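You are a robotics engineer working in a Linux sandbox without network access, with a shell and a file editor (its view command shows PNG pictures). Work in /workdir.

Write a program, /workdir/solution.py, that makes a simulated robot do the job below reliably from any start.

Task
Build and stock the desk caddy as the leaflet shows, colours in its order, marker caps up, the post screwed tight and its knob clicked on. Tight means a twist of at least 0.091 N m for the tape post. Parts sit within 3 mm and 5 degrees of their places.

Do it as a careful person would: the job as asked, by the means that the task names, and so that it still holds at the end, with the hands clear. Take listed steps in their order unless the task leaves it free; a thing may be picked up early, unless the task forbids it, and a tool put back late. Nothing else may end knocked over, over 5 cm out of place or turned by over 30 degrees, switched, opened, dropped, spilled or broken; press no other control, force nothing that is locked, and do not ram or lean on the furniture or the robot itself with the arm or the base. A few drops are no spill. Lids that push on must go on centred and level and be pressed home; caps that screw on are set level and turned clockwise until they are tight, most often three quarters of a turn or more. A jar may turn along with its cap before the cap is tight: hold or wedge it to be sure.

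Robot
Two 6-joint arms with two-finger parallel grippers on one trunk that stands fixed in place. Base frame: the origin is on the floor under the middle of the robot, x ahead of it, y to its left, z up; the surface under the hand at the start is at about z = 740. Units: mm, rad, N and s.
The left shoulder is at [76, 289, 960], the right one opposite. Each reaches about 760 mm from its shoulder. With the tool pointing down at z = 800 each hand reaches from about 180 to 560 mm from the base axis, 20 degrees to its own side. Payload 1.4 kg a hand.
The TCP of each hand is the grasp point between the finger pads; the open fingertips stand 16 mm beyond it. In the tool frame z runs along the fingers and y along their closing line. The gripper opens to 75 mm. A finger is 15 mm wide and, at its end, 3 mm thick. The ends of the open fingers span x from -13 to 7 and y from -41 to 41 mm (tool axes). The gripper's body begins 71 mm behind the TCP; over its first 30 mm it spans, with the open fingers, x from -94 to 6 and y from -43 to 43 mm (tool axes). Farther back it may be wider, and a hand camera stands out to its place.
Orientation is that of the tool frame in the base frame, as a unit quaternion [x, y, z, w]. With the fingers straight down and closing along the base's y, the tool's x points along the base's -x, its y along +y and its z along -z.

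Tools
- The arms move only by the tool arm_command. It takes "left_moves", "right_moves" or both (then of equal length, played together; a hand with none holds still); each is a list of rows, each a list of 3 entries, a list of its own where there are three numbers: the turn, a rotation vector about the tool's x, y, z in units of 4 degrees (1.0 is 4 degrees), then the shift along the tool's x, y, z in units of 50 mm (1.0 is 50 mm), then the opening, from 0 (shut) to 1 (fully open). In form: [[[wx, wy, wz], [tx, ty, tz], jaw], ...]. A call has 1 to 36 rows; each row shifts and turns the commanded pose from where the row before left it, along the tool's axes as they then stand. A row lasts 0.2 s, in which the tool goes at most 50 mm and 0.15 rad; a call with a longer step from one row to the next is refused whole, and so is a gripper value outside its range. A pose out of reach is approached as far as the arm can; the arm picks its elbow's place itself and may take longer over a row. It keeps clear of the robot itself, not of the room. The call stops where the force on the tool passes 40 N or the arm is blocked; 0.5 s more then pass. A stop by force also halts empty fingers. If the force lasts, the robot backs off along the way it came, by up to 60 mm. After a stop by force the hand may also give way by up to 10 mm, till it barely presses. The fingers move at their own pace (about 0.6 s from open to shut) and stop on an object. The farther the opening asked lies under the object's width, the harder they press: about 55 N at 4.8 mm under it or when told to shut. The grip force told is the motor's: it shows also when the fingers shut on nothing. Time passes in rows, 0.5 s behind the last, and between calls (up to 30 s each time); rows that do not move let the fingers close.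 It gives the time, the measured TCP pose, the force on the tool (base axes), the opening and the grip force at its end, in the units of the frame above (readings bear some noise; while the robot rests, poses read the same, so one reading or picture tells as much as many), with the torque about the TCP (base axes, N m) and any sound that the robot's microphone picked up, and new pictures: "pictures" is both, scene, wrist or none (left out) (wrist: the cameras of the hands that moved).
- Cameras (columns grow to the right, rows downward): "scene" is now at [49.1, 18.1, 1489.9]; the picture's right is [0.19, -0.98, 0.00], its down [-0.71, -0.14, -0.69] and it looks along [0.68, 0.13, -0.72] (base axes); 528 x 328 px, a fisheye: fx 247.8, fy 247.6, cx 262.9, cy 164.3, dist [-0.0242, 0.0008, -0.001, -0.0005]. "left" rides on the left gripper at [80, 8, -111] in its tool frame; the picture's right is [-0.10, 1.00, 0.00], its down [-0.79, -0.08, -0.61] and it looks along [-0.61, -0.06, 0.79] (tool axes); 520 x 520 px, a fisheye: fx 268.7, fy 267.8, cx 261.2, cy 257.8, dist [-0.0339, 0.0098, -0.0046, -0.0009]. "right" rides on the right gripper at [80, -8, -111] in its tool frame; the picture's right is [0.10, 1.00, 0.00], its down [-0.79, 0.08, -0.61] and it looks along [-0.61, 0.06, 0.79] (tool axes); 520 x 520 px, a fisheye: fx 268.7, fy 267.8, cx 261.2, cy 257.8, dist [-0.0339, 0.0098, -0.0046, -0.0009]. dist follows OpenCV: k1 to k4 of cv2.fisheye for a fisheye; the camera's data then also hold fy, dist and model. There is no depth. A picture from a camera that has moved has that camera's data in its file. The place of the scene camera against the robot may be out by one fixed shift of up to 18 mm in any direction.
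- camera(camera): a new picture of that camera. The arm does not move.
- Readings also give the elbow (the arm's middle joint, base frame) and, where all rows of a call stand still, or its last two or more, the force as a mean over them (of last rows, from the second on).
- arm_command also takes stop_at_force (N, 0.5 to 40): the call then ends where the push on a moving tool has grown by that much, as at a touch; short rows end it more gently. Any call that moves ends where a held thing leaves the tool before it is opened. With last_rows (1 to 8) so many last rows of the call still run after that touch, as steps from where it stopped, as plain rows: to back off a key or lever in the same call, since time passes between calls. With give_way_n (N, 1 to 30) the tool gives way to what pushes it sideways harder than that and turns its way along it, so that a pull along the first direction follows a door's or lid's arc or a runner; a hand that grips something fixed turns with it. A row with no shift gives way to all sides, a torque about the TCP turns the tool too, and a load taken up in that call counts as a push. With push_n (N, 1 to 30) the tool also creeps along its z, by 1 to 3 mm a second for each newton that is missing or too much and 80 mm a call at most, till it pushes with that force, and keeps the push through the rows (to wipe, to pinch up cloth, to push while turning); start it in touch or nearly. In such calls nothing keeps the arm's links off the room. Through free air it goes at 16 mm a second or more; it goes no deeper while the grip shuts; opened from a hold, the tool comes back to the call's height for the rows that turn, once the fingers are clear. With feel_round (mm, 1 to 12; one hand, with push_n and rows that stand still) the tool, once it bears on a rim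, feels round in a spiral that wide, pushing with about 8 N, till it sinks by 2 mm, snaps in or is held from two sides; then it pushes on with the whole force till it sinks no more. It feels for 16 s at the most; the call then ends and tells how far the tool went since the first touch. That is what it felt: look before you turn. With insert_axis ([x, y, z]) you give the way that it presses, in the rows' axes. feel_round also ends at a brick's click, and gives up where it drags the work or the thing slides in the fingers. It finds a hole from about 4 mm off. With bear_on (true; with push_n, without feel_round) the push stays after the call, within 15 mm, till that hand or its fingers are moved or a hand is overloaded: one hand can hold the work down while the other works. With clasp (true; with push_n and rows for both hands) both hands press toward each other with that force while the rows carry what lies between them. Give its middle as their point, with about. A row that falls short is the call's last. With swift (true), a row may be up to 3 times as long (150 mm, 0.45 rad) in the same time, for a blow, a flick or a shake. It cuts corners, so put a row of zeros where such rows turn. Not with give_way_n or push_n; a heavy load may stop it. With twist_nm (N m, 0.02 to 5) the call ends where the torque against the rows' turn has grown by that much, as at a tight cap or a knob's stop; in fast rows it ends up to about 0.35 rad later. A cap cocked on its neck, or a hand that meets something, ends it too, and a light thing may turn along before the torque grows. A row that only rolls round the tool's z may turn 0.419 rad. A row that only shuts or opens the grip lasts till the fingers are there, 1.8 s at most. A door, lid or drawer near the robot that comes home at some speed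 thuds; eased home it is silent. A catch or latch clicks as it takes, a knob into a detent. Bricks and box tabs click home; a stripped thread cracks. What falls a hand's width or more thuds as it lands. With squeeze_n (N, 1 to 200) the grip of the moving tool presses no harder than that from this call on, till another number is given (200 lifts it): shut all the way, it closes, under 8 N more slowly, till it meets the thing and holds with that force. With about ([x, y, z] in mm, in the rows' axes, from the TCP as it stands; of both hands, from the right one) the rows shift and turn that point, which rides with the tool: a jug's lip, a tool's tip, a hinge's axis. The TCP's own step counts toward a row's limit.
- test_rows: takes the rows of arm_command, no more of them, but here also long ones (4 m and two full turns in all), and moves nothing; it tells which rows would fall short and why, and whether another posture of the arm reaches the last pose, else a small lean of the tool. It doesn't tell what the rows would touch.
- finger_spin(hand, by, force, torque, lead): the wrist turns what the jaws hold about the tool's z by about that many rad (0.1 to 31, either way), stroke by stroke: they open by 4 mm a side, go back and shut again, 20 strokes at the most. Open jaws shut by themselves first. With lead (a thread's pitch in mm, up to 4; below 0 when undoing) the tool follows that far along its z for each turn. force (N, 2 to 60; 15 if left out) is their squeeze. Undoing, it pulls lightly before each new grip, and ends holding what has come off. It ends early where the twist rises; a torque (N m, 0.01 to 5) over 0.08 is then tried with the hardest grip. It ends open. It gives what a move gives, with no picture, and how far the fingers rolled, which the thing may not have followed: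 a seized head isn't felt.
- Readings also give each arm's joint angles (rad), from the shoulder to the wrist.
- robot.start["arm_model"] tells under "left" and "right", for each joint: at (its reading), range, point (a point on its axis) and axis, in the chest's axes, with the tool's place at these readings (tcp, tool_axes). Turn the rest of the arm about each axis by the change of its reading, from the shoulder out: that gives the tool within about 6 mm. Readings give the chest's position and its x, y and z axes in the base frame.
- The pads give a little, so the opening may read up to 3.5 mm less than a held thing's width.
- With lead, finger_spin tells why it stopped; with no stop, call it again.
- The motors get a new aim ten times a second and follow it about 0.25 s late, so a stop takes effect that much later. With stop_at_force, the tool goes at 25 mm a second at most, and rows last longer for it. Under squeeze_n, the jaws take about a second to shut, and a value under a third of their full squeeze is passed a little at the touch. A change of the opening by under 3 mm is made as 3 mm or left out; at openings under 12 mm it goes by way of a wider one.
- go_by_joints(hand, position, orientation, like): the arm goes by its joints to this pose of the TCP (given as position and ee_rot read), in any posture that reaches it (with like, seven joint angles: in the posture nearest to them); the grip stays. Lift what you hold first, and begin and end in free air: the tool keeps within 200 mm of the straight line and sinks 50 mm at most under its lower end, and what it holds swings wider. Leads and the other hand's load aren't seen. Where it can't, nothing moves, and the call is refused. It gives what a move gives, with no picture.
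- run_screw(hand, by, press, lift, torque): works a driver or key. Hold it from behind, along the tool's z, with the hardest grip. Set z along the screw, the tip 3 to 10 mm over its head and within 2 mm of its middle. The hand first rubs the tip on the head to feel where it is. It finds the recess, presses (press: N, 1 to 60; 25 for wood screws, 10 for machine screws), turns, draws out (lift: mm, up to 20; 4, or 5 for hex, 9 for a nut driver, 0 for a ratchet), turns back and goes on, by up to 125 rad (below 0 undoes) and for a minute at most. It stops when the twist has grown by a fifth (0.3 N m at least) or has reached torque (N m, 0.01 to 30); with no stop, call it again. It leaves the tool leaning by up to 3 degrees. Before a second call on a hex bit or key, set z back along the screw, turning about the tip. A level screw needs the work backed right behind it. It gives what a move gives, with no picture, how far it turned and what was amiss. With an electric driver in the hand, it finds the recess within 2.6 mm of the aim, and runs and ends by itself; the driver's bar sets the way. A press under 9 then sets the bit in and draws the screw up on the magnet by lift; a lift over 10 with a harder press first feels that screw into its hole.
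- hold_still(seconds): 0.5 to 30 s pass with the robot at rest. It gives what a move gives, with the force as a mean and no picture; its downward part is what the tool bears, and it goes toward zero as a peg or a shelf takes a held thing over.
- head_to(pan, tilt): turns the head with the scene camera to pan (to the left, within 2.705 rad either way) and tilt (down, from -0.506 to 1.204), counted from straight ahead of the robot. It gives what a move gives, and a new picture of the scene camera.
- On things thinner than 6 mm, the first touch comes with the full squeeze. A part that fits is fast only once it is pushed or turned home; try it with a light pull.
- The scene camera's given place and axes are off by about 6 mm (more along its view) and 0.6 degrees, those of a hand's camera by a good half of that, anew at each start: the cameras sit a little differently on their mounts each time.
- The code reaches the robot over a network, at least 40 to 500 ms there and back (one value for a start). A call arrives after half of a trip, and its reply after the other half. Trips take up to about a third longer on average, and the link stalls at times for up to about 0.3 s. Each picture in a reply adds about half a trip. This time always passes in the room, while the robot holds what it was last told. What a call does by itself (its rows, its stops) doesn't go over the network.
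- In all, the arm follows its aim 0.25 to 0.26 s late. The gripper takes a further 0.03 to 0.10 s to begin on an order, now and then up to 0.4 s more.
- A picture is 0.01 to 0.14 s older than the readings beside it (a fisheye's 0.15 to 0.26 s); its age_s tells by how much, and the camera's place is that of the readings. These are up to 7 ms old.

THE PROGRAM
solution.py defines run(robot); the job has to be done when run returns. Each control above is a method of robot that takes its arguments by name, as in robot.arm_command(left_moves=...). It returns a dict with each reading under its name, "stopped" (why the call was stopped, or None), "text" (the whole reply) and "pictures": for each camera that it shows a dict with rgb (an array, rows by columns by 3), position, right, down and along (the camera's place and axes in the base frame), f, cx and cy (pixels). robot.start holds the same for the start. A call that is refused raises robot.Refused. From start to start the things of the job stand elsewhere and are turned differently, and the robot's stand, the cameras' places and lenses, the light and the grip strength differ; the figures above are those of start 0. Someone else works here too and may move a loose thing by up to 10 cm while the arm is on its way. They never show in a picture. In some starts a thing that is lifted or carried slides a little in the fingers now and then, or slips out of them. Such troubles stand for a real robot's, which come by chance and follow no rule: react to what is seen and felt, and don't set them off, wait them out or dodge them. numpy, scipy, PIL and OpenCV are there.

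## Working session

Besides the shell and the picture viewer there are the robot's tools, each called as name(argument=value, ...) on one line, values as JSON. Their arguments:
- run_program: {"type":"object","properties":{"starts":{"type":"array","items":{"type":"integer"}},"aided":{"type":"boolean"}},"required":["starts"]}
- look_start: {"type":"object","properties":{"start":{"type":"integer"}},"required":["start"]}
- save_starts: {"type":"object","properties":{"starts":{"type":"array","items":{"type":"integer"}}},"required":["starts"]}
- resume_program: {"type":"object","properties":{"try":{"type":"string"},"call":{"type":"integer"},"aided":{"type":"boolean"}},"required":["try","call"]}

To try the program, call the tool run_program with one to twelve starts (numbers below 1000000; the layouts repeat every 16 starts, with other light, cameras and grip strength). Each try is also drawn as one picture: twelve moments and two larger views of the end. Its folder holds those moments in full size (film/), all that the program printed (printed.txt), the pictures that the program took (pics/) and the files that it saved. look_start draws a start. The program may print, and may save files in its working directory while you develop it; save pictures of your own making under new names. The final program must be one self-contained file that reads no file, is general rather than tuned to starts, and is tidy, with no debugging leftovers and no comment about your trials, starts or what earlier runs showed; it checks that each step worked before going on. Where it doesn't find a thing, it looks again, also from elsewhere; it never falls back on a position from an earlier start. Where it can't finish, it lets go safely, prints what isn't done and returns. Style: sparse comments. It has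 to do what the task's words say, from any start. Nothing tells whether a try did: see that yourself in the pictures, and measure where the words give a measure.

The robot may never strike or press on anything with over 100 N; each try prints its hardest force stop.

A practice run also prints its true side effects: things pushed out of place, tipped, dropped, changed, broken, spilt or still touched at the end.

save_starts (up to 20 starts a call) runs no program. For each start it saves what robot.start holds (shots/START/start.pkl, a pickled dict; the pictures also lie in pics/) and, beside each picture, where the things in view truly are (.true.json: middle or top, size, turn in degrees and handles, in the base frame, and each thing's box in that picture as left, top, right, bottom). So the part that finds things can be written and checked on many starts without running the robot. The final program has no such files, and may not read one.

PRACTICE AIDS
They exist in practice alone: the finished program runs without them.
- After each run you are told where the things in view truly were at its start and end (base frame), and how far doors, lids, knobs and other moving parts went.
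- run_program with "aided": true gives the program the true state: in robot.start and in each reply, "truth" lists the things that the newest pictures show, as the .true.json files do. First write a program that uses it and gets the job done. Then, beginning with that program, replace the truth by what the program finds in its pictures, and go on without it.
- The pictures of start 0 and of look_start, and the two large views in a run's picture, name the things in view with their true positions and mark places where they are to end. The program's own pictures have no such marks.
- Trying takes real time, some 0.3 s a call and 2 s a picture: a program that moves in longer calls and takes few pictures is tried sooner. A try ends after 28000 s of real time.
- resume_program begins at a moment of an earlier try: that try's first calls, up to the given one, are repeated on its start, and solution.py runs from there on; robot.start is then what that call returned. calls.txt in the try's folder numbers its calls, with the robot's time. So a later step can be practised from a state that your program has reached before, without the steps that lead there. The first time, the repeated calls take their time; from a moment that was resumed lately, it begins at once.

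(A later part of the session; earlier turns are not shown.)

```bash
cd /workdir; cp dev/old/solution_063.py tmp/fallback.py; cat dev/src/h_plan.py
```

```text
# ---------------------------------------------------------------- clearance, paths and grasps

PAD, BACK_OFF = np.array([0.0, 0, 7]), 45.0
SPINS = np.array([flat(0, 0, 0, a) for a in np.arange(24) * np.pi / 12])
SYMMETRIES = {"long wall": SPINS[:1], "cross wall": SPINS[::12], "plate": SPINS[::12], "memo": SPINS[::12], "base": SPINS[:1],
              "post": SPINS, "knob": SPINS, "roll": SPINS, "marker": SPINS}
Grasp = namedtuple("Grasp", "tool width opening cost slack skew", defaults=[0.0, np.zeros(3)])
Reach = namedtuple("Reach", "score tool symmetry")
Meeting = namedtuple("Meeting", "score given taken symmetry pose")


class Trouble(Exception):
    """A step has not worked; it may be tried again."""


def pinches(closing, up, width, spare, points, leans, flips=(1,), lean_cost=0.5):
    """Grasps across an axis at some points (x, y, z and a cost), leaning about that axis by so many degrees."""
    grasps = []
    for (*point, cost), lean, flip in product(points, leans, flips):
        z, y = rot(closing, lean * DEG) @ -up, flip * closing
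        R = np.array([np.cross(y, z), y, z]).T
        grasps.append(Grasp(frame(point - R @ PAD, R), width, min(FULL_OPENING, width + spare), cost + lean_cost * min(abs(lean) / 45, 1.5) ** 1.5))
    return grasps


def awkward(grasps, variants):
    """Grasps for tight spots: shallower, with another opening, less room, or askew by some degrees about the thing's axes."""
    return [g._replace(tool=g.tool @ frame(-back * Z), opening=opening, slack=slack, skew=sign * np.multiply(skew, DEG),
                       cost=g.cost + 0.5 + norm(skew) / 40 + back / 15 + slack / 3)
            for g, (back, opening, skew), slack in product(grasps, variants, (0.0, 3.0)) for sign in (1, -1)[:1 + any(skew)]]


def by_the_edges(height, places):
    """Grasps for a wall that lies flat, with the very tips of the fingers."""
    return [grasp._replace(slack=slack, cost=grasp.cost + slack / 3) for side, slack in product((1, -1), (2.0, 5.0)) for grasp in pinches(
        Z, side * Y, height, 16, [(x, 7.6 * side, height / 2, 0) for x in places], range(-45, 46, 15), (1, -1), 1.0)]


def before_shutting(grasp):
    """The tool's pose against the thing at first; a thing that is taken askew turns as the jaws shut."""
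    return turned(grasp.tool, grasp.skew, apply(grasp.tool, PAD)) if grasp.skew.any() else grasp.tool


LEANS, ALL_ROUND, SQUARE = [*range(-50, 51, 10), -45, 45], [*range(-180, 180, 10), -135, -45, 45, 135], (0, 0, 0)
GRASPS = {
    "long wall": pinches(Y, Z, 5, 20, [(x, 0, WALL_TOP - 13, abs(x) / 60) for x in (-38, -6, 3, 15, 30, 50)], LEANS, (1, -1)),
    "cross wall": pinches(Y, Z, 5, 18, [(0, 0, 55, 0), (-13, 0, 54, 0.3), (13, 0, 54, 0.3)], LEANS),
    "plate": pinches(Y, Z, 55.4, 20, [(x, 0, 16, abs(x) / 50) for x in (-30, -15, 0, 15, 30)], LEANS, lean_cost=0.8),
    "memo": pinches(Y, Z, 41.6, 24, [(0, 0, 71, 0)], LEANS) + pinches(X, Z, 20.7, 24, [(0, 0, 71, 0.2), (0, 0, 76, 0.6)], LEANS),
    "post": pinches(Y, Z, 2 * POST_RADIUS, 24, [(0, 0, z, 0) for z in (24, 38, 52)], ALL_ROUND, lean_cost=0.2),
    "knob": pinches(Y, Z, 2 * KNOB_RADIUS, 24, [(0, 0, 11, 0), (0, 0, 12, 0.1), (0, 0, 13.5, 0.3)], LEANS),
    "roll": pinches(Y, Z, 42, 24, [(0, 0, 11.5, 0), (0, 0, 13.5, 0.2)], LEANS),
    "marker": pinches(Y, Z, 2 * MARKER_RADIUS, 20, [(0, 0, 108, 0), (0, 0, 92, 0.3), (0, 0, 78, 0.6)], LEANS),
}
BY_THE_PEG = pinches(Y, Z, 6, 0, [(0, 0, POST_LENGTH + 10, 0)], (-90, 90))
AWKWARD = {
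    "long wall": by_the_edges(WALL_TOP, (-38, -8, 15, 40)),
    "cross wall": by_the_edges(65.8, (-12, 0, 12)),
    "plate": awkward(GRASPS["plate"], [(0, 75, (roll, 0, yaw)) for yaw in (0, 12, 24) for roll in (0, 7, -7)[:2 + bool(yaw)]])
    + awkward(pinches(Y, Z, 55.4, 0, [(x, 0, z, 0) for x, z in ((-30, 5), (0, 5), (30, 5), (-35, 11), (35, 11))], ALL_ROUND), [(0, 75, SQUARE)]),
    "memo": [grasp for axis, width in ((Y, 41.6), (X, 20.7)) for grasp in awkward(
        pinches(axis, Z, width, 0, [(0, 0, z, 0) for z in (20, 45, 68)], ALL_ROUND), [(back, width + 20, SQUARE) for back in (0, 4)])],
    "post": awkward(GRASPS["post"], [(5, 41, SQUARE), (0, 52, 15 * X), (5, 48, 15 * X), (4, 60, 30 * X)])
    + awkward(BY_THE_PEG, [(4, 19, SQUARE), (4, 19, 7 * Z)]),
    "knob": awkward(pinches(Y, Z, 2 * KNOB_RADIUS, 0, [(0, 0, z, 0) for z in (7, 12)], ALL_ROUND), [(0, 55, SQUARE), (4, 49, SQUARE), (4, 49, 7 * Z)]),
    "roll": awkward(pinches(Y, Z, 42, 0, [(0, 0, z, 0) for z in (8, 12.5)], ALL_ROUND), [(0, 60, SQUARE), (4, 53, SQUARE), (4, 53, 7 * Z)]),
    "marker": awkward(pinches(Y, Z, 2 * MARKER_RADIUS, 0, [(0, 0, z, 0) for z in (45, 70, 98)], ALL_ROUND), [(back, 30, SQUARE) for back in (4, 6.5)]),
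}
GRASPS = {kind: grasps + [grasp._replace(slack=2.5, cost=grasp.cost + 1.4) for grasp in grasps] for kind, grasps in GRASPS.items()}
IN_PASSING = {"long wall": [grasp for end in (1, -1) for grasp in pinches(Y, Z, 5, 20, [(78 * end, 0, 22, 0)], (70 * end, 90 * end), (1, -1))]}
SCREWING = pinches(Y, Z, 2 * POST_RADIUS, 24, [(0, 0, 52, 0)], range(-40, 41, 10), lean_cost=1.5)


def ease(arm, tools):
    """How comfortably an arm reaches poses: 1 at best, negative if it doesn't; and the readings there."""
    q, spare = arm.joints_to(tools)
    room = np.minimum(q - JOINT_LOW, JOINT_HIGH - q) - (0.04, 0.04, 0.04, 0.04, 0.25, 0.05)
    return np.minimum(np.minimum((spare - 7) / 30, room.min(-1) / 0.25), 1), q


def mast_gap(P):
    return norm(P[..., :2] - MAST) - 70


def trunk_gap(side, P):
    """How far points are from the robot's deck and mast and from the arm's own shoulder."""
    beyond = np.stack([P[..., 0], np.abs(P[..., 1]), P[..., 2]], -1) - DECK_CORNER
    return np.min([norm(np.maximum(beyond, 0)) + np.minimum(beyond.max(-1), 0), mast_gap(P), norm(P[..., :2] - shoulder(side)[:2]) - 68], 0)


def in_view(arm, tool, point):
    return not DECK.hides(apply(tool, arm.camera.local[:3, 3]), point[None], 5.0)[0]


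def hand_solids(width):
    """The hand's convex bodies, each with its pose in the tool's axes and the room that it needs."""
    fingers = [(solid, frame(sign * width / 2 * Y), room) for kind, sign in (("left finger", -1), ("right finger", 1))
               for solid, room in zip(SHAPES[kind].solids, (1.0, 1.5, 3.0))]
    return fingers + [(solid, np.eye(4), 5.0) for solid in SHAPES["palm"].solids]


def carried(thing, local):
    return [(solid, local, 0.0) for solid in thing.shape.solids]


class Obstacles:
    """What one arm may hit, as points."""

    def __init__(self, arm, without=(), more=(), other_arm=True):
        self.arm, world = arm, arm.world
        holders = (None,) + (tuple(a for a in world.arms if a is not arm) if other_arm else ())
        clouds = [apply(t.pose(), t.shape.skin) for t in world.things if t.root().parent in holders and t not in without]
        clouds += [apply(pose, solid.coat) for other in holders[1:] for _, solid, pose in other.solids()]
        self.points = np.concatenate([[-1e3 * X], *clouds, *more])
        self.tree = cKDTree(self.points)

    def room_gap(self, P):
        return np.minimum(P[..., 2] - TABLE, self.arm.world.back_wall - P[..., 0])

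    def gaps(self, qs, solids, enough=25.0):
        """How far the arm stays from everything at each set of readings, beyond the room that it needs."""
        arm = self.arm
        tools, balls, (readings, joints, _) = arm.true_pose(qs), arm.balls(qs), linkage(arm.side, qs)
        gaps = np.min([self.tree.query(balls)[0], self.room_gap(balls), mast_gap(balls)], (0, 2)) - BALL_RADIUS - 5
        gaps = np.minimum(np.minimum(gaps, enough), trunk_gap(arm.side, joints[:, 4]) - 65 - arm.berth)
        for solid, local, room in solids:
            near = trunk_gap(arm.side, apply(readings @ local, solid.centre[None])[:, 0]) - solid.radius - arm.berth < gaps
            gaps[near] = np.minimum(gaps[near], trunk_gap(arm.side, apply(readings[near] @ local, solid.coat)).min(1) - arm.berth)
            poses = tools @ local
            gaps = np.minimum(gaps, self.room_gap(apply(poses, solid.points)).min(1) - room)
            centres = apply(poses, solid.centre[None])[:, 0]
            for i in np.flatnonzero(self.tree.query(centres)[0] - solid.radius - room < gaps):
                near = self.points[self.tree.query_ball_point(centres[i], solid.radius + room + max(gaps[i], 0))]
                gaps[i] = min(gaps[i], solid.distance(apply(inverse(poses[i]), near)).min(initial=np.inf) - room)
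        return gaps


def joint_line(arm, a, b, stride=35.0):
    """Readings from a (left out) to b, each a row's way from the last."""
    tools = linkage(arm.side, np.linspace(a, b, 9))[0]
    steps = np.array([twist(inverse(A) @ B) for A, B in zip(tools, tools[1:])])
    count = int(8 * max(norm(steps[:, :3]).max() / stride, norm(steps[:, 3:]).max() / (stride / 290))) + 1
    return np.linspace(a, b, count + 1)[1:]


def plan_path(arm, goal, solids):
    """Readings that lead from the present ones to a goal in a wide berth, or None."""
    obstacles, rng, start = Obstacles(arm), arm.world.rng, arm.angles()
    ends = np.array([start, goal])
    at_ends, end_points = np.minimum(obstacles.gaps(ends, solids), 12), arm.true_pose(ends)[:, :3, 3]

    def raised(q, height):
        tool = arm.true_pose(q)
        inward = unit((shoulder(arm.side) - tool[:3, 3]) * (1, 1, 0))
        eases, qs = ease(arm, np.array([shifted(tool, h * (Z + t * inward)) for h in (height, height / 2) for t in (0, 0.3, 0.8, -0.4)]))
        return qs[eases > 0][0] if height and eases.max() > 0 else q

    def escape(q, urge):
        """Small steps up and out of a tight spot."""
        way = [q]
        for _ in range(14):
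            tries = np.clip(way[-1] + 0.07 * unit(rng.normal(size=(40, 6))), JOINT_LOW + 0.05, JOINT_HIGH - 0.05)
            tries = tries[joints_for(arm.side, linkage(arm.side, tries)[0])[1] > 6]
            if len(tries):
                way.append(tries[np.argmax(obstacles.gaps(tries, solids, 30) + urge * arm.true_pose(tries)[:, 2, 3])])
        return way[::2]

    def routes():
        heights = sorted(product((0, 50, 110, 180), repeat=2), key=sum)
        for a, b in heights:
            yield [start, raised(start, a), raised(goal, b), goal]
        for urge in (0.3, 0.1, 0.03, 0.2):
            out, back = escape(start, urge), escape(goal, urge)[::-1]
            for a, b in heights:
                yield [*out, raised(out[-1], a), raised(back[0], b), *back]
            for _ in range(15):
                a, b = raised(out[-1], rng.uniform(0, 150)), raised(back[0], rng.uniform(0, 150))
                yield [*out, a, np.clip((a + b) / 2 + rng.normal(size=6) * 0.45, JOINT_LOW + 0.1, JOINT_HIGH - 0.1), b, *back]

    hand = np.concatenate([apply(local, solid.points) for solid, local, _ in solids])
    end_lows, least, best = apply(arm.true_pose(ends), hand)[..., 2].min(1), np.inf, None
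    for count, stops in enumerate(routes()):
        legs = [(a, b) for a, b in zip(stops, stops[1:]) if a is not b]
        fine = [joint_line(arm, a, b, 18.0) for a, b in legs]
        tools, gaps = arm.true_pose(np.concatenate(fine)), obstacles.gaps(np.concatenate(fine), solids)
        away, aside = (norm((tools[:, None, :3, 3] - end_points)[..., :n]) for n in (3, 2))
        too_low = np.minimum((end_lows + 0.8 * aside - 15).min(1), TABLE + 85) - apply(tools, hand)[..., 2].min(1)
        shortfall = max((np.minimum((at_ends - 1.5 + 0.2 * away).min(1), 22) - gaps).max(), 0.2 * too_low.max())
        if shortfall < least and (gaps > np.minimum((np.minimum(at_ends, 0.6 * at_ends) - 1.5 + 0.06 * away).min(1), 10)).all():
            rooms = [part.min() for part in np.split(gaps, np.cumsum([len(line) for line in fine])[:-1])]
            least, best = shortfall, np.concatenate([joint_line(arm, *leg, np.clip(14 + 2 * room, 14, 35)) for leg, room in zip(legs, rooms)])
        if least <= (0 if count < 15 else 6 if count < 31 else 1e3):
            break
    return best


class Station:
    """How one arm can have its hand on a thing that is at a certain pose, coming from above."""

    def __init__(self, arm, thing, pose, lift, spare=None, wary=True):
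        self.arm, self.thing, self.pose, self.lift, self.spare, self.wary = arm, thing, pose, lift, spare, wary
        self.symmetries = SYMMETRIES[thing.kind]
        self.rated = {}

    @cached_property
    def obstacles(self):
        return Obstacles(self.arm, [self.thing], [apply(self.pose, self.thing.shape.skin)], other_arm=False)

    def eases(self, grasps):
        """For each grasp and each way round the ease of reaching, the readings from low to high, and the tool's pose."""
        tools = [before_shutting(grasp) if self.spare is None else grasp.tool for grasp in grasps]
        tools = self.pose @ self.symmetries @ np.array(tools)[:, None]
        down = tools[..., 2, 2] < -0.45
        eases, qs = np.full(down.shape, -1.0), np.zeros(down.shape + (3, 6))
        found, qs[down] = ease(self.arm, np.stack([shifted(tools[down], t * self.lift * Z) for t in (0, 0.5, 1)], 1))
        eases[down] = found.min(1) - 2 * self.wary * (self.arm.mishaps_at(shifted(tools[down], self.lift * Z)) >= 2)
        return eases + [[grasp.slack / 20] for grasp in grasps], qs, tools

    def reach(self, grasp):
        """The best way to have a grasp here, or None."""
        if id(grasp) not in self.rated:
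            (eases, qs, tools), best = (a[0] for a in self.eases([grasp])), None
            solids = hand_solids(grasp.opening if self.spare is None else min(FULL_OPENING, grasp.width + self.spare))
            for i in np.argsort(-eases):
                if eases[i] <= 0 or (best and best.score >= eases[i] - 0.05):
                    break
                if all(self.obstacles.gaps(q[None], solids, 1.0)[0] > -grasp.slack for q in qs[i]):
                    hidden = not in_view(self.arm, tools[i], apply(self.pose, self.thing.shape.centre))
                    score = eases[i] - 0.08 * (6 - self.roominess(qs[i, :1], solids)) - 0.6 * hidden
                    if not best or score > best.score:
                        best = Reach(score, tools[i], self.symmetries[i])
            self.rated[id(grasp)] = (grasp, best)
        return self.rated[id(grasp)][1]

    def priced(self, grasps):
        """The grasps that can be had here, each the cheaper the better it suits."""
        usable = [grasp for grasp, eases in zip(grasps, self.eases(grasps)[0]) if eases.max() > 0 and self.reach(grasp)]
        return [grasp._replace(cost=grasp.cost - self.reach(grasp).score) for grasp in usable]

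    def roominess(self, qs, solids):
        return self.obstacles.gaps(qs, solids[1:3] + solids[4:], 6.0)[0]


def best_grasp(stations, grasps, beat=-np.inf):
    """The grasp that suits one arm best at all of its stations, with its score, if that beats a given one."""
    best = (-np.inf, None)
    if not grasps:
        return best
    eases = np.array([station.eases(grasps)[0].max(1) for station in stations])
    hopes = np.where(eases.min(0) > 0, eases.sum(0) - [grasp.cost for grasp in grasps], -np.inf)
    for i in np.argsort(-hopes):
        if hopes[i] <= max(best[0], beat):
            break
        if all(station.reach(grasps[i]) for station in stations):
            score = sum(station.reach(grasps[i]).score for station in stations) - grasps[i].cost
            best = max(best, (score, grasps[i]), key=lambda b: b[0])
    return best


def hands_apart(given, taken, tool):
    """The gap between two hands on one thing, the second with a pose in the first one's axes."""
    first = [apply(local, solid.coat) for width in (given.width, given.opening) for solid, local, _ in hand_solids(width)]
    P = apply(inverse(tool), np.concatenate(first))
    return min(solid.distance(P - local[:3, 3]).min() for width in (taken.width, taken.opening) for solid, local, _ in hand_solids(width))


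def best_meeting(giver, thing, givens, taker, takens):
    """The best pair of grasps, and a pose of the thing in the air, for passing it from one hand to the other; or None."""
    rng, pairs, best = giver.world.rng, [], None
    for given, taken in product(sorted(givens, key=lambda grasp: grasp.cost)[:40], takens):
        angles = np.arccos(np.clip((SYMMETRIES[thing.kind] @ taken.tool)[:, :3, 2] @ given.tool[:3, 2], -1, 1)) / DEG
        pairs += [(given.cost + taken.cost + abs(angle - 105) / 50 + rng.random() / 2, given, taken, symmetry)
                  for angle, symmetry in zip(angles, SYMMETRIES[thing.kind]) if 55 < angle < 170]
    stances = np.array([frame(rng.uniform((300, -70, 890), (520, 70, 1020)), rot(rng.uniform((-0.5, -1.2, -0.5), (0.5, 0.3, 0.5)), 1.0)) for _ in range(400)])
    obstacles = [Obstacles(arm, [thing], other_arm=False) for arm in (giver, taker)]
    for cost, given, taken, symmetry in sorted(pairs, key=lambda pair: pair[0])[:2500]:
        if best and best.score > 1.5 - cost:
            break
        tools = np.array([given.tool, symmetry @ taken.tool])
        up, left = -unit(tools[:, :3, 2].sum(0)), giver.side * unit(tools[1, :3, 2] - tools[0, :3, 2])
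        poses = stances @ inverse(frame(tools[:, :3, 3].mean(0), np.array([np.cross(left, up), left, up]).T))
        eases, qs = zip(*(ease(arm, poses @ np.array([tool, tool @ frame(-BACK_OFF * Z)])[:, None]) for arm, tool in zip((giver, taker), tools)))
        eases = np.min(eases, (0, 1))
        i = np.argmax(eases)
        if eases[i] > 0.15 and (gap := hands_apart(given, taken, inverse(tools[0]) @ tools[1])) > 3:
            solids = hand_solids(FULL_OPENING) + carried(thing, inverse(given.tool)), hand_solids(FULL_OPENING)
            score = eases[i] + min(gap, 10) / 10 - cost
            if (not best or score > best.score) and min(o.gaps(q[:, i], s).min() for o, q, s in zip(obstacles, qs, solids)) > 15:
                best = Meeting(score, given, taken, symmetry, poses[i])
    return best


def best_arc(arms, post):
    """The hand and the grasp with which a standing post is best turned, and the tool's poses about its foot, clockwise."""
    turns, options, foot = spin(2, -np.arange(0, 360, 5) * DEG), [], post.pose()[:3, 3]
    for arm in arms:
        obstacles = Obstacles(arm, [post], other_arm=False)
        for grasp in SCREWING:
            tools = np.array([frame(R=R) for R in turns]) @ grasp.tool
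            eases, qs = ease(arm, shifted(tools, foot))
            eases[ease(arm, shifted(tools, foot + 35 * Z))[0] < 0] = 0
            for i in np.flatnonzero(eases > 0.15):
                eases[i] *= obstacles.gaps(qs[i:i + 1], hand_solids(grasp.opening), 5.0)[0] > 3
            for first, count in product(range(len(turns)), (6, 9, 12, 15, 18, 21)):
                arc = (first + np.arange(count + 1)) % len(turns)
                if eases[arc].min() > 0.15:
                    options.append((np.log(count) + eases[arc].min() - grasp.cost, arm, grasp, tools[arc]))
    if not options:
        raise Trouble("no hand can turn the post")
    return max(options, key=lambda option: option[0])[1:]
```

```bash
cd /workdir; cat dev/src/k_handler.py
```

```text
# ---------------------------------------------------------------- taking, carrying and setting down

SQUEEZE = {"long wall": 200, "cross wall": 200, "plate": 30, "post": 200, "knob": 200, "roll": 15, "memo": 15, "marker": 40}
SPARE, LEEWAY, OVER, HOVER = 12.0, {"memo": 2, "marker": 2, "post": 4}, 4.0, 14.0
WAYS, ROCKING = {"x": np.array([1, 0.35, 0]), "y": np.array([0.35, 1, 0]), "xy": np.array([1, 1, 0])}, {"plate": 4 * DEG}
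GRIP_PLAY = np.array([1, 0.15, 1, 0.25 * DEG, 1.5 * DEG, 0.25 * DEG])
SLIDING = GRIP_PLAY * (1, 0, 1, 0, 1, 0)
Plan = namedtuple("Plan", "score grasp arm thing stopover takes", defaults=[None, None])


def circling(radii):
    return np.resize(spokes(8), (len(radii), 3)) * radii[:, None]


class Handler(Lookout):
    def lift_of(self, thing):
        """How far a thing has to be lifted to be free."""
        P = Obstacles(self.arms[0], [thing], other_arm=False).points
        around = cKDTree(apply(thing.pose(), thing.shape.skin)[:, :2]).query(P[:, :2], distance_upper_bound=3)[0] < 3
        return 28 + np.clip(P[around, 2].max(initial=0) - thing.lowest(), 0, 80)

    def source(self, arm, thing):
        return Station(arm, thing, thing.pose(), self.lift_of(thing))

    def target(self, arm, thing, site, wary=True):
        return Station(arm, thing, site.pose(), site.top + OVER + HOVER, SPARE, wary)

    def on_free_spots(self, thing, poses):
        """Some poses of a thing, moved to handy spots on the table where they have room, the best first."""
        others = Obstacles(self.arms[0], thing.family(), other_arm=False).points
        others = cKDTree(others[others[:, 2] < TABLE + 100, :2])
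        spots = np.clip(grid(np.arange(270, 520, 15), np.arange(-440, 441, 20)), *self.table)
        room = others.query(spots)[0] - thing.shape.radius
        inside = np.minimum(spots - self.table[0], self.table[1] - spots).min(1)
        merit = np.minimum(room, 70) + np.minimum(inside, 30) - 0.2 * np.abs(np.min([norm(spots - shoulder(side)[:2]) for side in (1, -1)], 0) - 320)
        merit[room < 20 - 0.4 * thing.shape.radius] = -np.inf
        for _ in range(8):
            if merit.max() > -np.inf:
                spot = spots[np.argmax(merit)]
                merit[norm(spots - spot) < 90] = -np.inf
                for pose in poses:
                    pose = shifted(pose, np.append(spot - apply(pose, thing.shape.centre)[:2], 0))
                    if others.query(apply(pose, thing.shape.skin)[:, :2])[0].min() > 20:
                        yield pose

    def stopovers(self, thing):
        """Free places where a thing can stand to be taken anew."""
        if thing.kind in RACKS:
            others = cKDTree(np.concatenate([apply(t.pose(), t.shape.skin) for t in self.world.things if t.kind in RACKS and t is not thing]))
            return [site for site in self.berths[thing.kind] if others.query(apply(site.pose(), thing.shape.skin))[0].min() > 10]
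        poses = [turn @ rest for rest, turns in USUAL_RESTS[thing.kind] for turn in SPINS[:max(round(turns[-1] / (15 * DEG)), 1):3]]
        return [Site(None, pose) for pose in self.on_free_spots(thing, poses)]

    def plans(self, things, site):
        """Ways to get one of some like things to a site, the plainest first: in one go, by a stopover, from hand to hand."""
        kind, loaded = things[0].kind, [arm for arm in self.arms if arm.held in things]
        targets = {arm: self.target(arm, things[0], site) for arm in self.arms}
        sources = [self.source(arm, thing) for arm, thing in product(self.arms, () if loaded else things)]
        direct = [Plan(*best_grasp([source, targets[source.arm]], GRASPS[kind]), source.arm, source.thing) for source in sources]
        yield [plan for plan in direct if plan.score > 0.6]
        ends = {arm: target.priced(GRASPS[kind]) for arm, target in targets.items()}
        least = 0.6 + max((plan.score for plan in direct), default=-np.inf)
        for grasps in (GRASPS[kind], GRASPS[kind] + AWKWARD[kind]):
            starts = [(arm, arm.held, [self.hold_of(arm)]) for arm in loaded] + [(s.arm, s.thing, s.priced(grasps)) for s in sources]
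            yield [plan for start in starts for plan in self.detours(*start, site, ends, least)]
            yield direct
        yield self.handovers(starts, ends)
        ways_on = [s for s in self.stopovers(things[0])[:12] if self.onward(things[0], s, ends) > -np.inf]
        yield self.handovers(starts, {arm: sum((self.target(arm, things[0], s).priced(GRASPS[kind]) for s in ways_on), []) for arm in self.arms})
        if loaded:
            yield self.handovers(starts, dict.fromkeys(self.arms, IN_PASSING.get(kind, [])))

    def handovers(self, starts, takes):
        meetings = [(arm, thing, best_meeting(arm, thing, grasps, self.other(arm), takes[self.other(arm)])) for arm, thing, grasps in starts]
        return [Plan(meeting.score, meeting.given, arm, thing, None, takes[self.other(arm)]) for arm, thing, meeting in meetings if meeting]

    @staticmethod
    def onward(thing, stopover, ends, beat=-np.inf):
        """How well a thing can be taken from a stopover with one of the grasps that suit its site."""
        return max(best_grasp([Station(arm, thing, stopover.pose(), 28 + stopover.top)], grasps, beat)[0] for arm, grasps in ends.items())

    def plan(self, things, site):
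        for plans in self.plans(things, site):
            if any(plan.grasp for plan in plans):
                return max(plans, key=lambda plan: plan.score)
        things[0].known = any(arm.held is things[0] for arm in self.arms)
        self.forget_mishaps()
        raise Trouble(f"no hand can bring the {things[0]}")

    def detours(self, arm, thing, grasps, site, ends, least):
        """Ever better plans that lead to a stopover from where the thing can go on with some least score."""
        best, hope = -np.inf, max((1 - grasp.cost for takes in ends.values() for grasp in takes), default=-np.inf)
        stopovers = self.stopovers(thing) if grasps and hope > least else []
        ways = [norm(s.pose()[:2, 3] - [thing.pose()[:2, 3], site.pose()[:2, 3]]).sum() / 600 for s in stopovers]
        for way, stopover in sorted(zip(ways, stopovers), key=lambda pair: pair[0]):
            score, grasp = best_grasp([self.target(arm, thing, stopover)], grasps, max(least - 1.2, best + way - hope))
            onward = self.onward(thing, stopover, ends, max(least, best + way - score)) if grasp else -np.inf
            if onward > least and score + onward - way > best:
                best = score + onward - way
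                yield Plan(best, grasp, arm, thing, stopover)

    def hold_of(self, arm):
        return arm.grasp._replace(tool=inverse(arm.held.local), slack=3.5, cost=0.0)

    def fetch(self, things, site, afresh):
        """Gets one of some like things into a hand so that it can go to a site; gives the hand, and the site turned to suit it."""
        for attempt in range(6):
            for arm in self.arms:
                reach = arm.held in things and (attempt or not afresh) and self.target(arm, arm.held, site, not attempt).reach(self.hold_of(arm))
                if reach:
                    return arm, site.turned(reach.symmetry)
            _, grasp, arm, thing, stopover, takes = plan = self.plan(things, site)
            note("plan", thing, arm.name, plan.score, "lean", np.degrees(np.arccos(-grasp.tool[2, 2])), grasp.tool[:3, 3], stopover and stopover.pose()[:3, 3], "HANDOVER" * bool(takes))  #D
            if not arm.held:
                self.pick(arm, thing, grasp)
            if takes:
                self.hand_over(arm, takes)
            reach = stopover and self.target(arm, thing, stopover, False).reach(self.hold_of(arm))
            if reach:
                self.lower(arm, stopover.turned(reach.symmetry))
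                self.release(arm, stopover.turned(reach.symmetry))
        raise Trouble(f"the {things[0]} can't be had the right way")

    def hand_over(self, giver, grasps):
        """Passes a thing to the other hand, which takes it with one of some grasps."""
        thing, taker = giver.held, self.other(giver)
        meeting = best_meeting(giver, thing, [self.hold_of(giver)], taker, grasps)
        if not meeting:
            raise Trouble(f"the {thing} can't be passed on")
        self.travel(giver, meeting.pose @ inverse(thing.local))
        self.loosen_grip(giver, 2)
        self.watch_load(giver, self.look(giver))
        thing.local, taker.jaw = thing.local @ meeting.symmetry, meeting.taken.opening
        tool = thing.pose() @ meeting.taken.tool
        self.travel(taker, tool @ frame(-BACK_OFF * Z), alone=False)
        self.grab(taker, thing, meeting.taken, -tool[:3, 2], 0.2)
        giver.held = None
        self.set_jaw(giver, giver.grasp.opening)
        self.line(giver, giver.pose() @ frame(-BACK_OFF * Z), 8)
        self.loosen_grip(taker, 3)
        self.watch_load(taker, self.look(taker))
        note("  taken", thing.match, "width", taker.width, twist(thing.local @ meeting.taken.tool) / loose(1, 1, 1, 1))  #D

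    def sight(self, arm, thing, spread):
        """Checks in a new picture where a thing is."""
        root = thing.root()
        root.loosen(spread)
        picture = self.look(arm)
        for body, wider in ((root, loose(10, 1, 0, 8)), (thing, loose(2, 2, 4, 2)))[:1 + (thing.kind in GRASPS)]:
            if not seen(thing):
                self.world.seek(picture, body, wider)
        note("  sight", thing, thing.match)  #D
        if not seen(thing):
            lost = thing if seen(root) else root
            lost.known = root.parent is not None
            raise Trouble(f"the {lost} is not where it was")
        return picture

    def watch_load(self, arm, picture):
        """Finds a held thing anew if it has slid in the fingers."""
        thing, before = arm.held, arm.held.local
        for scale in (3, 10):
            if thing.match and not thing.match.fits:
                self.world.seek(picture, thing, scale * SLIDING + 2 * GRIP_PLAY, PAD, 0.85)
                note("  seek load", scale, thing.match, twist(thing.local @ inverse(before)) / loose(1, 1, 1, 1))  #D
        slide = twist(thing.local @ inverse(before))
        if norm(slide[:3]) > 5 or norm(slide[3:]) > 6 * DEG:
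            raise Trouble(f"the {thing} has slid in the fingers")

    def second_look(self, arm):
        """Shows a held thing to the other hand: a turn between the pads is seen far better from the side."""
        thing, before = arm.held, arm.held.local
        self.travel(arm, tool_pose(arm.side, *SHOWING))
        for viewer, tool in self.views(thing.centre(), 1, arm.pose()[:3, 1]):
            viewer.jaw = FULL_OPENING
            self.travel(viewer, tool, alone=False)
            thing.loosen(4 * SLIDING, PAD)
            picture = self.look(viewer)
            if not seen(thing):
                self.world.seek(picture, thing, 12 * SLIDING, PAD)
            note("  second look", thing.match, twist(thing.local @ inverse(before)) / loose(1, 1, 1, 1))  #D

    def pick(self, arm, thing, grasp):
        lift, reach = self.lift_of(thing), self.source(arm, thing).reach(grasp)
        thing.local, arm.jaw = thing.local @ reach.symmetry, grasp.opening
        self.travel(arm, shifted(reach.tool, lift * Z))
        self.grab(arm, thing, grasp, Z, 1)
        self.line(arm, shifted(arm.pose(), lift * Z), 8)
        self.loosen_grip(arm, 4 if grasp.skew.any() else 1.5)
        self.watch_load(arm, self.look(arm))
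        note("  held", thing.match, "width", arm.width, twist(thing.local @ grasp.tool) / loose(1, 1, 1, 1))  #D

    def grab(self, arm, thing, grasp, away, doubt):
        """Closes in on a thing by sight, against a direction, and grips it."""
        self.sight(arm, thing, doubt * loose(4, 0.5, 0, 3))
        tool = thing.pose() @ before_shutting(grasp)
        gap = arm.pose()[:3, 3] - tool[:3, 3]
        if norm(np.cross(gap, away)) > (grasp.opening - grasp.width) / 4:
            self.line(arm, shifted(tool, gap @ away * away), 8)
        self.line(arm, shifted(tool, 12 * away), 8)
        self.sight(arm, thing, loose(0.7, 0.3, 0, 0.3))
        self.settle(arm, thing.pose() @ before_shutting(grasp))
        note("  at grasp", twist(inverse(thing.pose() @ grasp.tool) @ arm.pose()) / loose(1, 1, 1, 1))  #D
        self.shut_on(arm, thing, grasp)
        local = inverse(arm.pose()) @ thing.pose() @ before_shutting(grasp) @ inverse(grasp.tool)
        pad = apply(local, apply(grasp.tool, PAD))
        local = shifted(turned(local, np.cross(local[:3, :3] @ grasp.tool[:3, 1], Y), pad), -pad[1] * Y)
        thing.root().loosen(loose(2, 0, 0, 1.5))
        thing.put(arm, local, np.zeros(6))
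        arm.held, arm.grasp = thing, grasp

    def shut_on(self, arm, thing, grasp):
        self.set_jaw(arm, 0, SQUEEZE[thing.kind])
        note("  width", arm.width, "grip", arm.grip)  #D
        if not -4.2 < arm.width - grasp.width < 2.5:
            self.set_jaw(arm, grasp.opening)
            thing.known = thing.root().parent is not None
            raise Trouble(f"the {thing} is not in the grip")

    def loosen_grip(self, arm, scale):
        """Allows for a held thing having slid and turned between the pads."""
        arm.held.loosen(scale * GRIP_PLAY, PAD)

    def guide(self, arm, site, offsets):
        """Moves the held thing through poses that are given as offsets from its site."""
        if not self.trace(arm, site.off_by(np.array(offsets)) @ inverse(arm.held.local), free=False):
            raise Trouble(f"the {arm.held} has met something")

    def approach(self, arm, site, offset):
        """Brings the held thing to a pose over its site, by sight."""
        thing = arm.held
        self.travel(arm, site.off_by(shifted(offset, HOVER * Z)) @ inverse(thing.local))
        for scale in (1, 0.15):
            self.loosen_grip(arm, 2 * scale)
            self.watch_load(arm, self.sight(arm, site.parent, scale * loose(4, 1, 0.1, 3)) if site.parent else self.look(arm))
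            note("  approach", thing.match, twist(inverse(offset) @ site.offset(arm.held)) / loose(1, 1, 1, 1), "grip", twist(thing.local @ arm.grasp.tool) / loose(1, 1, 1, 1))  #D
            self.line(arm, site.off_by(offset) @ inverse(thing.local), 6)
        note("  ready", twist(inverse(offset) @ site.offset(arm.held)) / loose(1, 1, 1, 1))  #D

    def report(self, arm, site, tag):  #D
        note("  " + tag, twist(site.offset(arm.held)) / loose(1, 1, 1, 1), "force", arm.force)  #D

    def descend(self, arm, site, height):
        """Takes the held thing straight down to a height over its site, in stages, and wiggles it where it sticks."""
        now = site.offset(arm.held)[2, 3]
        for stage in np.array_split(np.append(np.arange(now - 4, height, -4), height), int(abs(now - height) / 22) + 1):
            wiggles = [circling(radius * np.sin(np.linspace(0.3, np.pi, 17))) + stage[-1] * Z for radius in (1.2, 2)]
            for offsets in [np.outer(stage, Z), *wiggles]:
                self.guide(arm, site, [frame(offset) for offset in offsets])
                note("  stage", stage[-1], site.offset(arm.held)[:3, 3], arm.force)  #D
                if site.offset(arm.held)[2, 3] < max(stage[-1], 0) + 5:
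                    break
            else:
                raise Trouble(f"the {arm.held} is held up")

    def enter(self, arm, site, entry, way, stance=np.eye(4), point=np.zeros(3)):
        """Lowers a point of the held thing past a height, circling so that it finds its way; each try sets in at another spot."""
        def height():
            return (apply(site.offset(arm.held), point) - apply(stance, point))[2]
        swing, top = np.sin(np.linspace(0.3, np.pi, 17)), min(height(), entry + 2)
        for k in range(14):
            if height() < entry - min(4, entry / 2):
                return
            offsets = WAYS[way] * (0.9 * np.sqrt(k) * spin(2, 2.4 * k) @ X + circling(min(1.3 + 0.2 * k, 2.6) * swing))
            tilts = -WAYS[way][[1, 0, 2]] * circling(ROCKING.get(arm.held.kind, 0) * (k > 0) * swing)
            poses = shifted(np.array([turned(stance, tilt, point) for tilt in tilts]), offsets + np.outer(np.linspace(top, entry - 8, 17), Z))
            self.guide(arm, site, np.r_[poses[[0, 0] * (k > 0)], poses])
            note("  entry", entry, apply(site.offset(arm.held), point) - apply(stance, point), arm.force)  #D
            top = max(height(), entry) + 2.5
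        raise Trouble(f"the {arm.held} does not go in")

    def lower(self, arm, site, press=3.5):
        """Takes the held thing to a site and lowers it in."""
        self.approach(arm, site, frame((site.top + OVER) * Z))
        for entry, way in site.entries:
            if site.offset(arm.held)[2, 3] > entry + 7:
                self.descend(arm, site, entry + 2)
            self.enter(arm, site, entry, way)
        self.descend(arm, site, -press)
        self.report(arm, site, "down")  #D

    def check_seat(self, arm, site):
        if site.parent:
            site.parent.loosen(loose(3, 0, 0, 1.5))
        self.loosen_grip(arm, 1.5)
        self.watch_load(arm, self.look(arm))
        self.report(arm, site, "seen")  #D
        if not site.holds(arm.held, 7, 5) or arm.held.match and not arm.held.match.fits and self.attempt < 4:
            raise Trouble(f"the {arm.held} does not sit right")

    def release(self, arm, site):
        """Lets a thing go at its site; gives a picture of it there."""
        thing = arm.held
        hanging = site.offset(thing)[2, 3] > 9
        if not hanging:
            self.relax(arm)
        self.report(arm, site, "relaxed")  #D
        arm.held = None
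        thing.put(site.parent, site.local, loose(1, 1.5, 1, 1) if site.parent else loose(1, 0.15, 0.1, 1))
        thing.root().loosen(loose(2, 0, 0, 1))
        self.set_jaw(arm, min(FULL_OPENING, arm.grasp.width + SPARE))
        self.line(arm, shifted(arm.pose(), 40 * Z), 8)
        try:
            picture = self.sight(arm, thing, loose(0.5, 0, 0, 0.3))
        except Trouble:
            thing.known = False
            raise
        note("  released", twist(inverse(site.pose()) @ thing.pose()) / loose(1, 1, 1, 1))  #D
        return picture

    def recover(self):
        """Takes the hands out of touch with whatever they were working on."""
        for arm in self.arms:
            if arm.pose()[2, 3] < TABLE + 210 and not self.is_aside(arm):
                self.relax(arm)
                if not arm.held and not arm.jaw:
                    self.set_jaw(arm, min(FULL_OPENING, arm.width + 15))
                low = arm.held.lowest() if arm.held else arm.pose()[2, 3] - 16
                tools = np.array([shifted(arm.pose(), h * Z) for h in np.arange(0, max(TABLE + 100 - low, 20), 6)])
                self.trace(arm, tools[:1 + np.cumprod(ease(arm, tools[1:])[0] > -0.15).sum()], free=False)

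    def let_go(self, arm, neatly):
        """Sets a held thing down wherever there is room."""
        for site in self.stopovers(arm.held) if neatly else ():
            reach = self.target(arm, arm.held, site).reach(self.hold_of(arm))
            if reach:
                self.lower(arm, site.turned(reach.symmetry))
                return self.release(arm, site.turned(reach.symmetry))
        self.lay_down(arm)

    def lay_down(self, arm):
        """Lowers a held thing, turned as it is, to the table at a free spot."""
        thing = arm.held
        for pose in self.on_free_spots(thing, SPINS[::3] @ shifted(thing.pose(), (TABLE + 2 - thing.lowest()) * Z)):
            tool = pose @ inverse(thing.local)
            eases, qs = ease(arm, np.array([tool, shifted(tool, 40 * Z)]))
            if eases.min() > 0 and Obstacles(arm, other_arm=False).gaps(qs, hand_solids(FULL_OPENING)).min() > 0:
                self.travel(arm, shifted(tool, 40 * Z))
                self.line(arm, tool, 6, free=False)
                arm.held, thing.parent, thing.local, thing.known = None, None, pose, False
                self.set_jaw(arm, FULL_OPENING)
                return self.line(arm, shifted(tool, 40 * Z), 8)
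        raise Trouble(f"there is no place for the {thing}")
```

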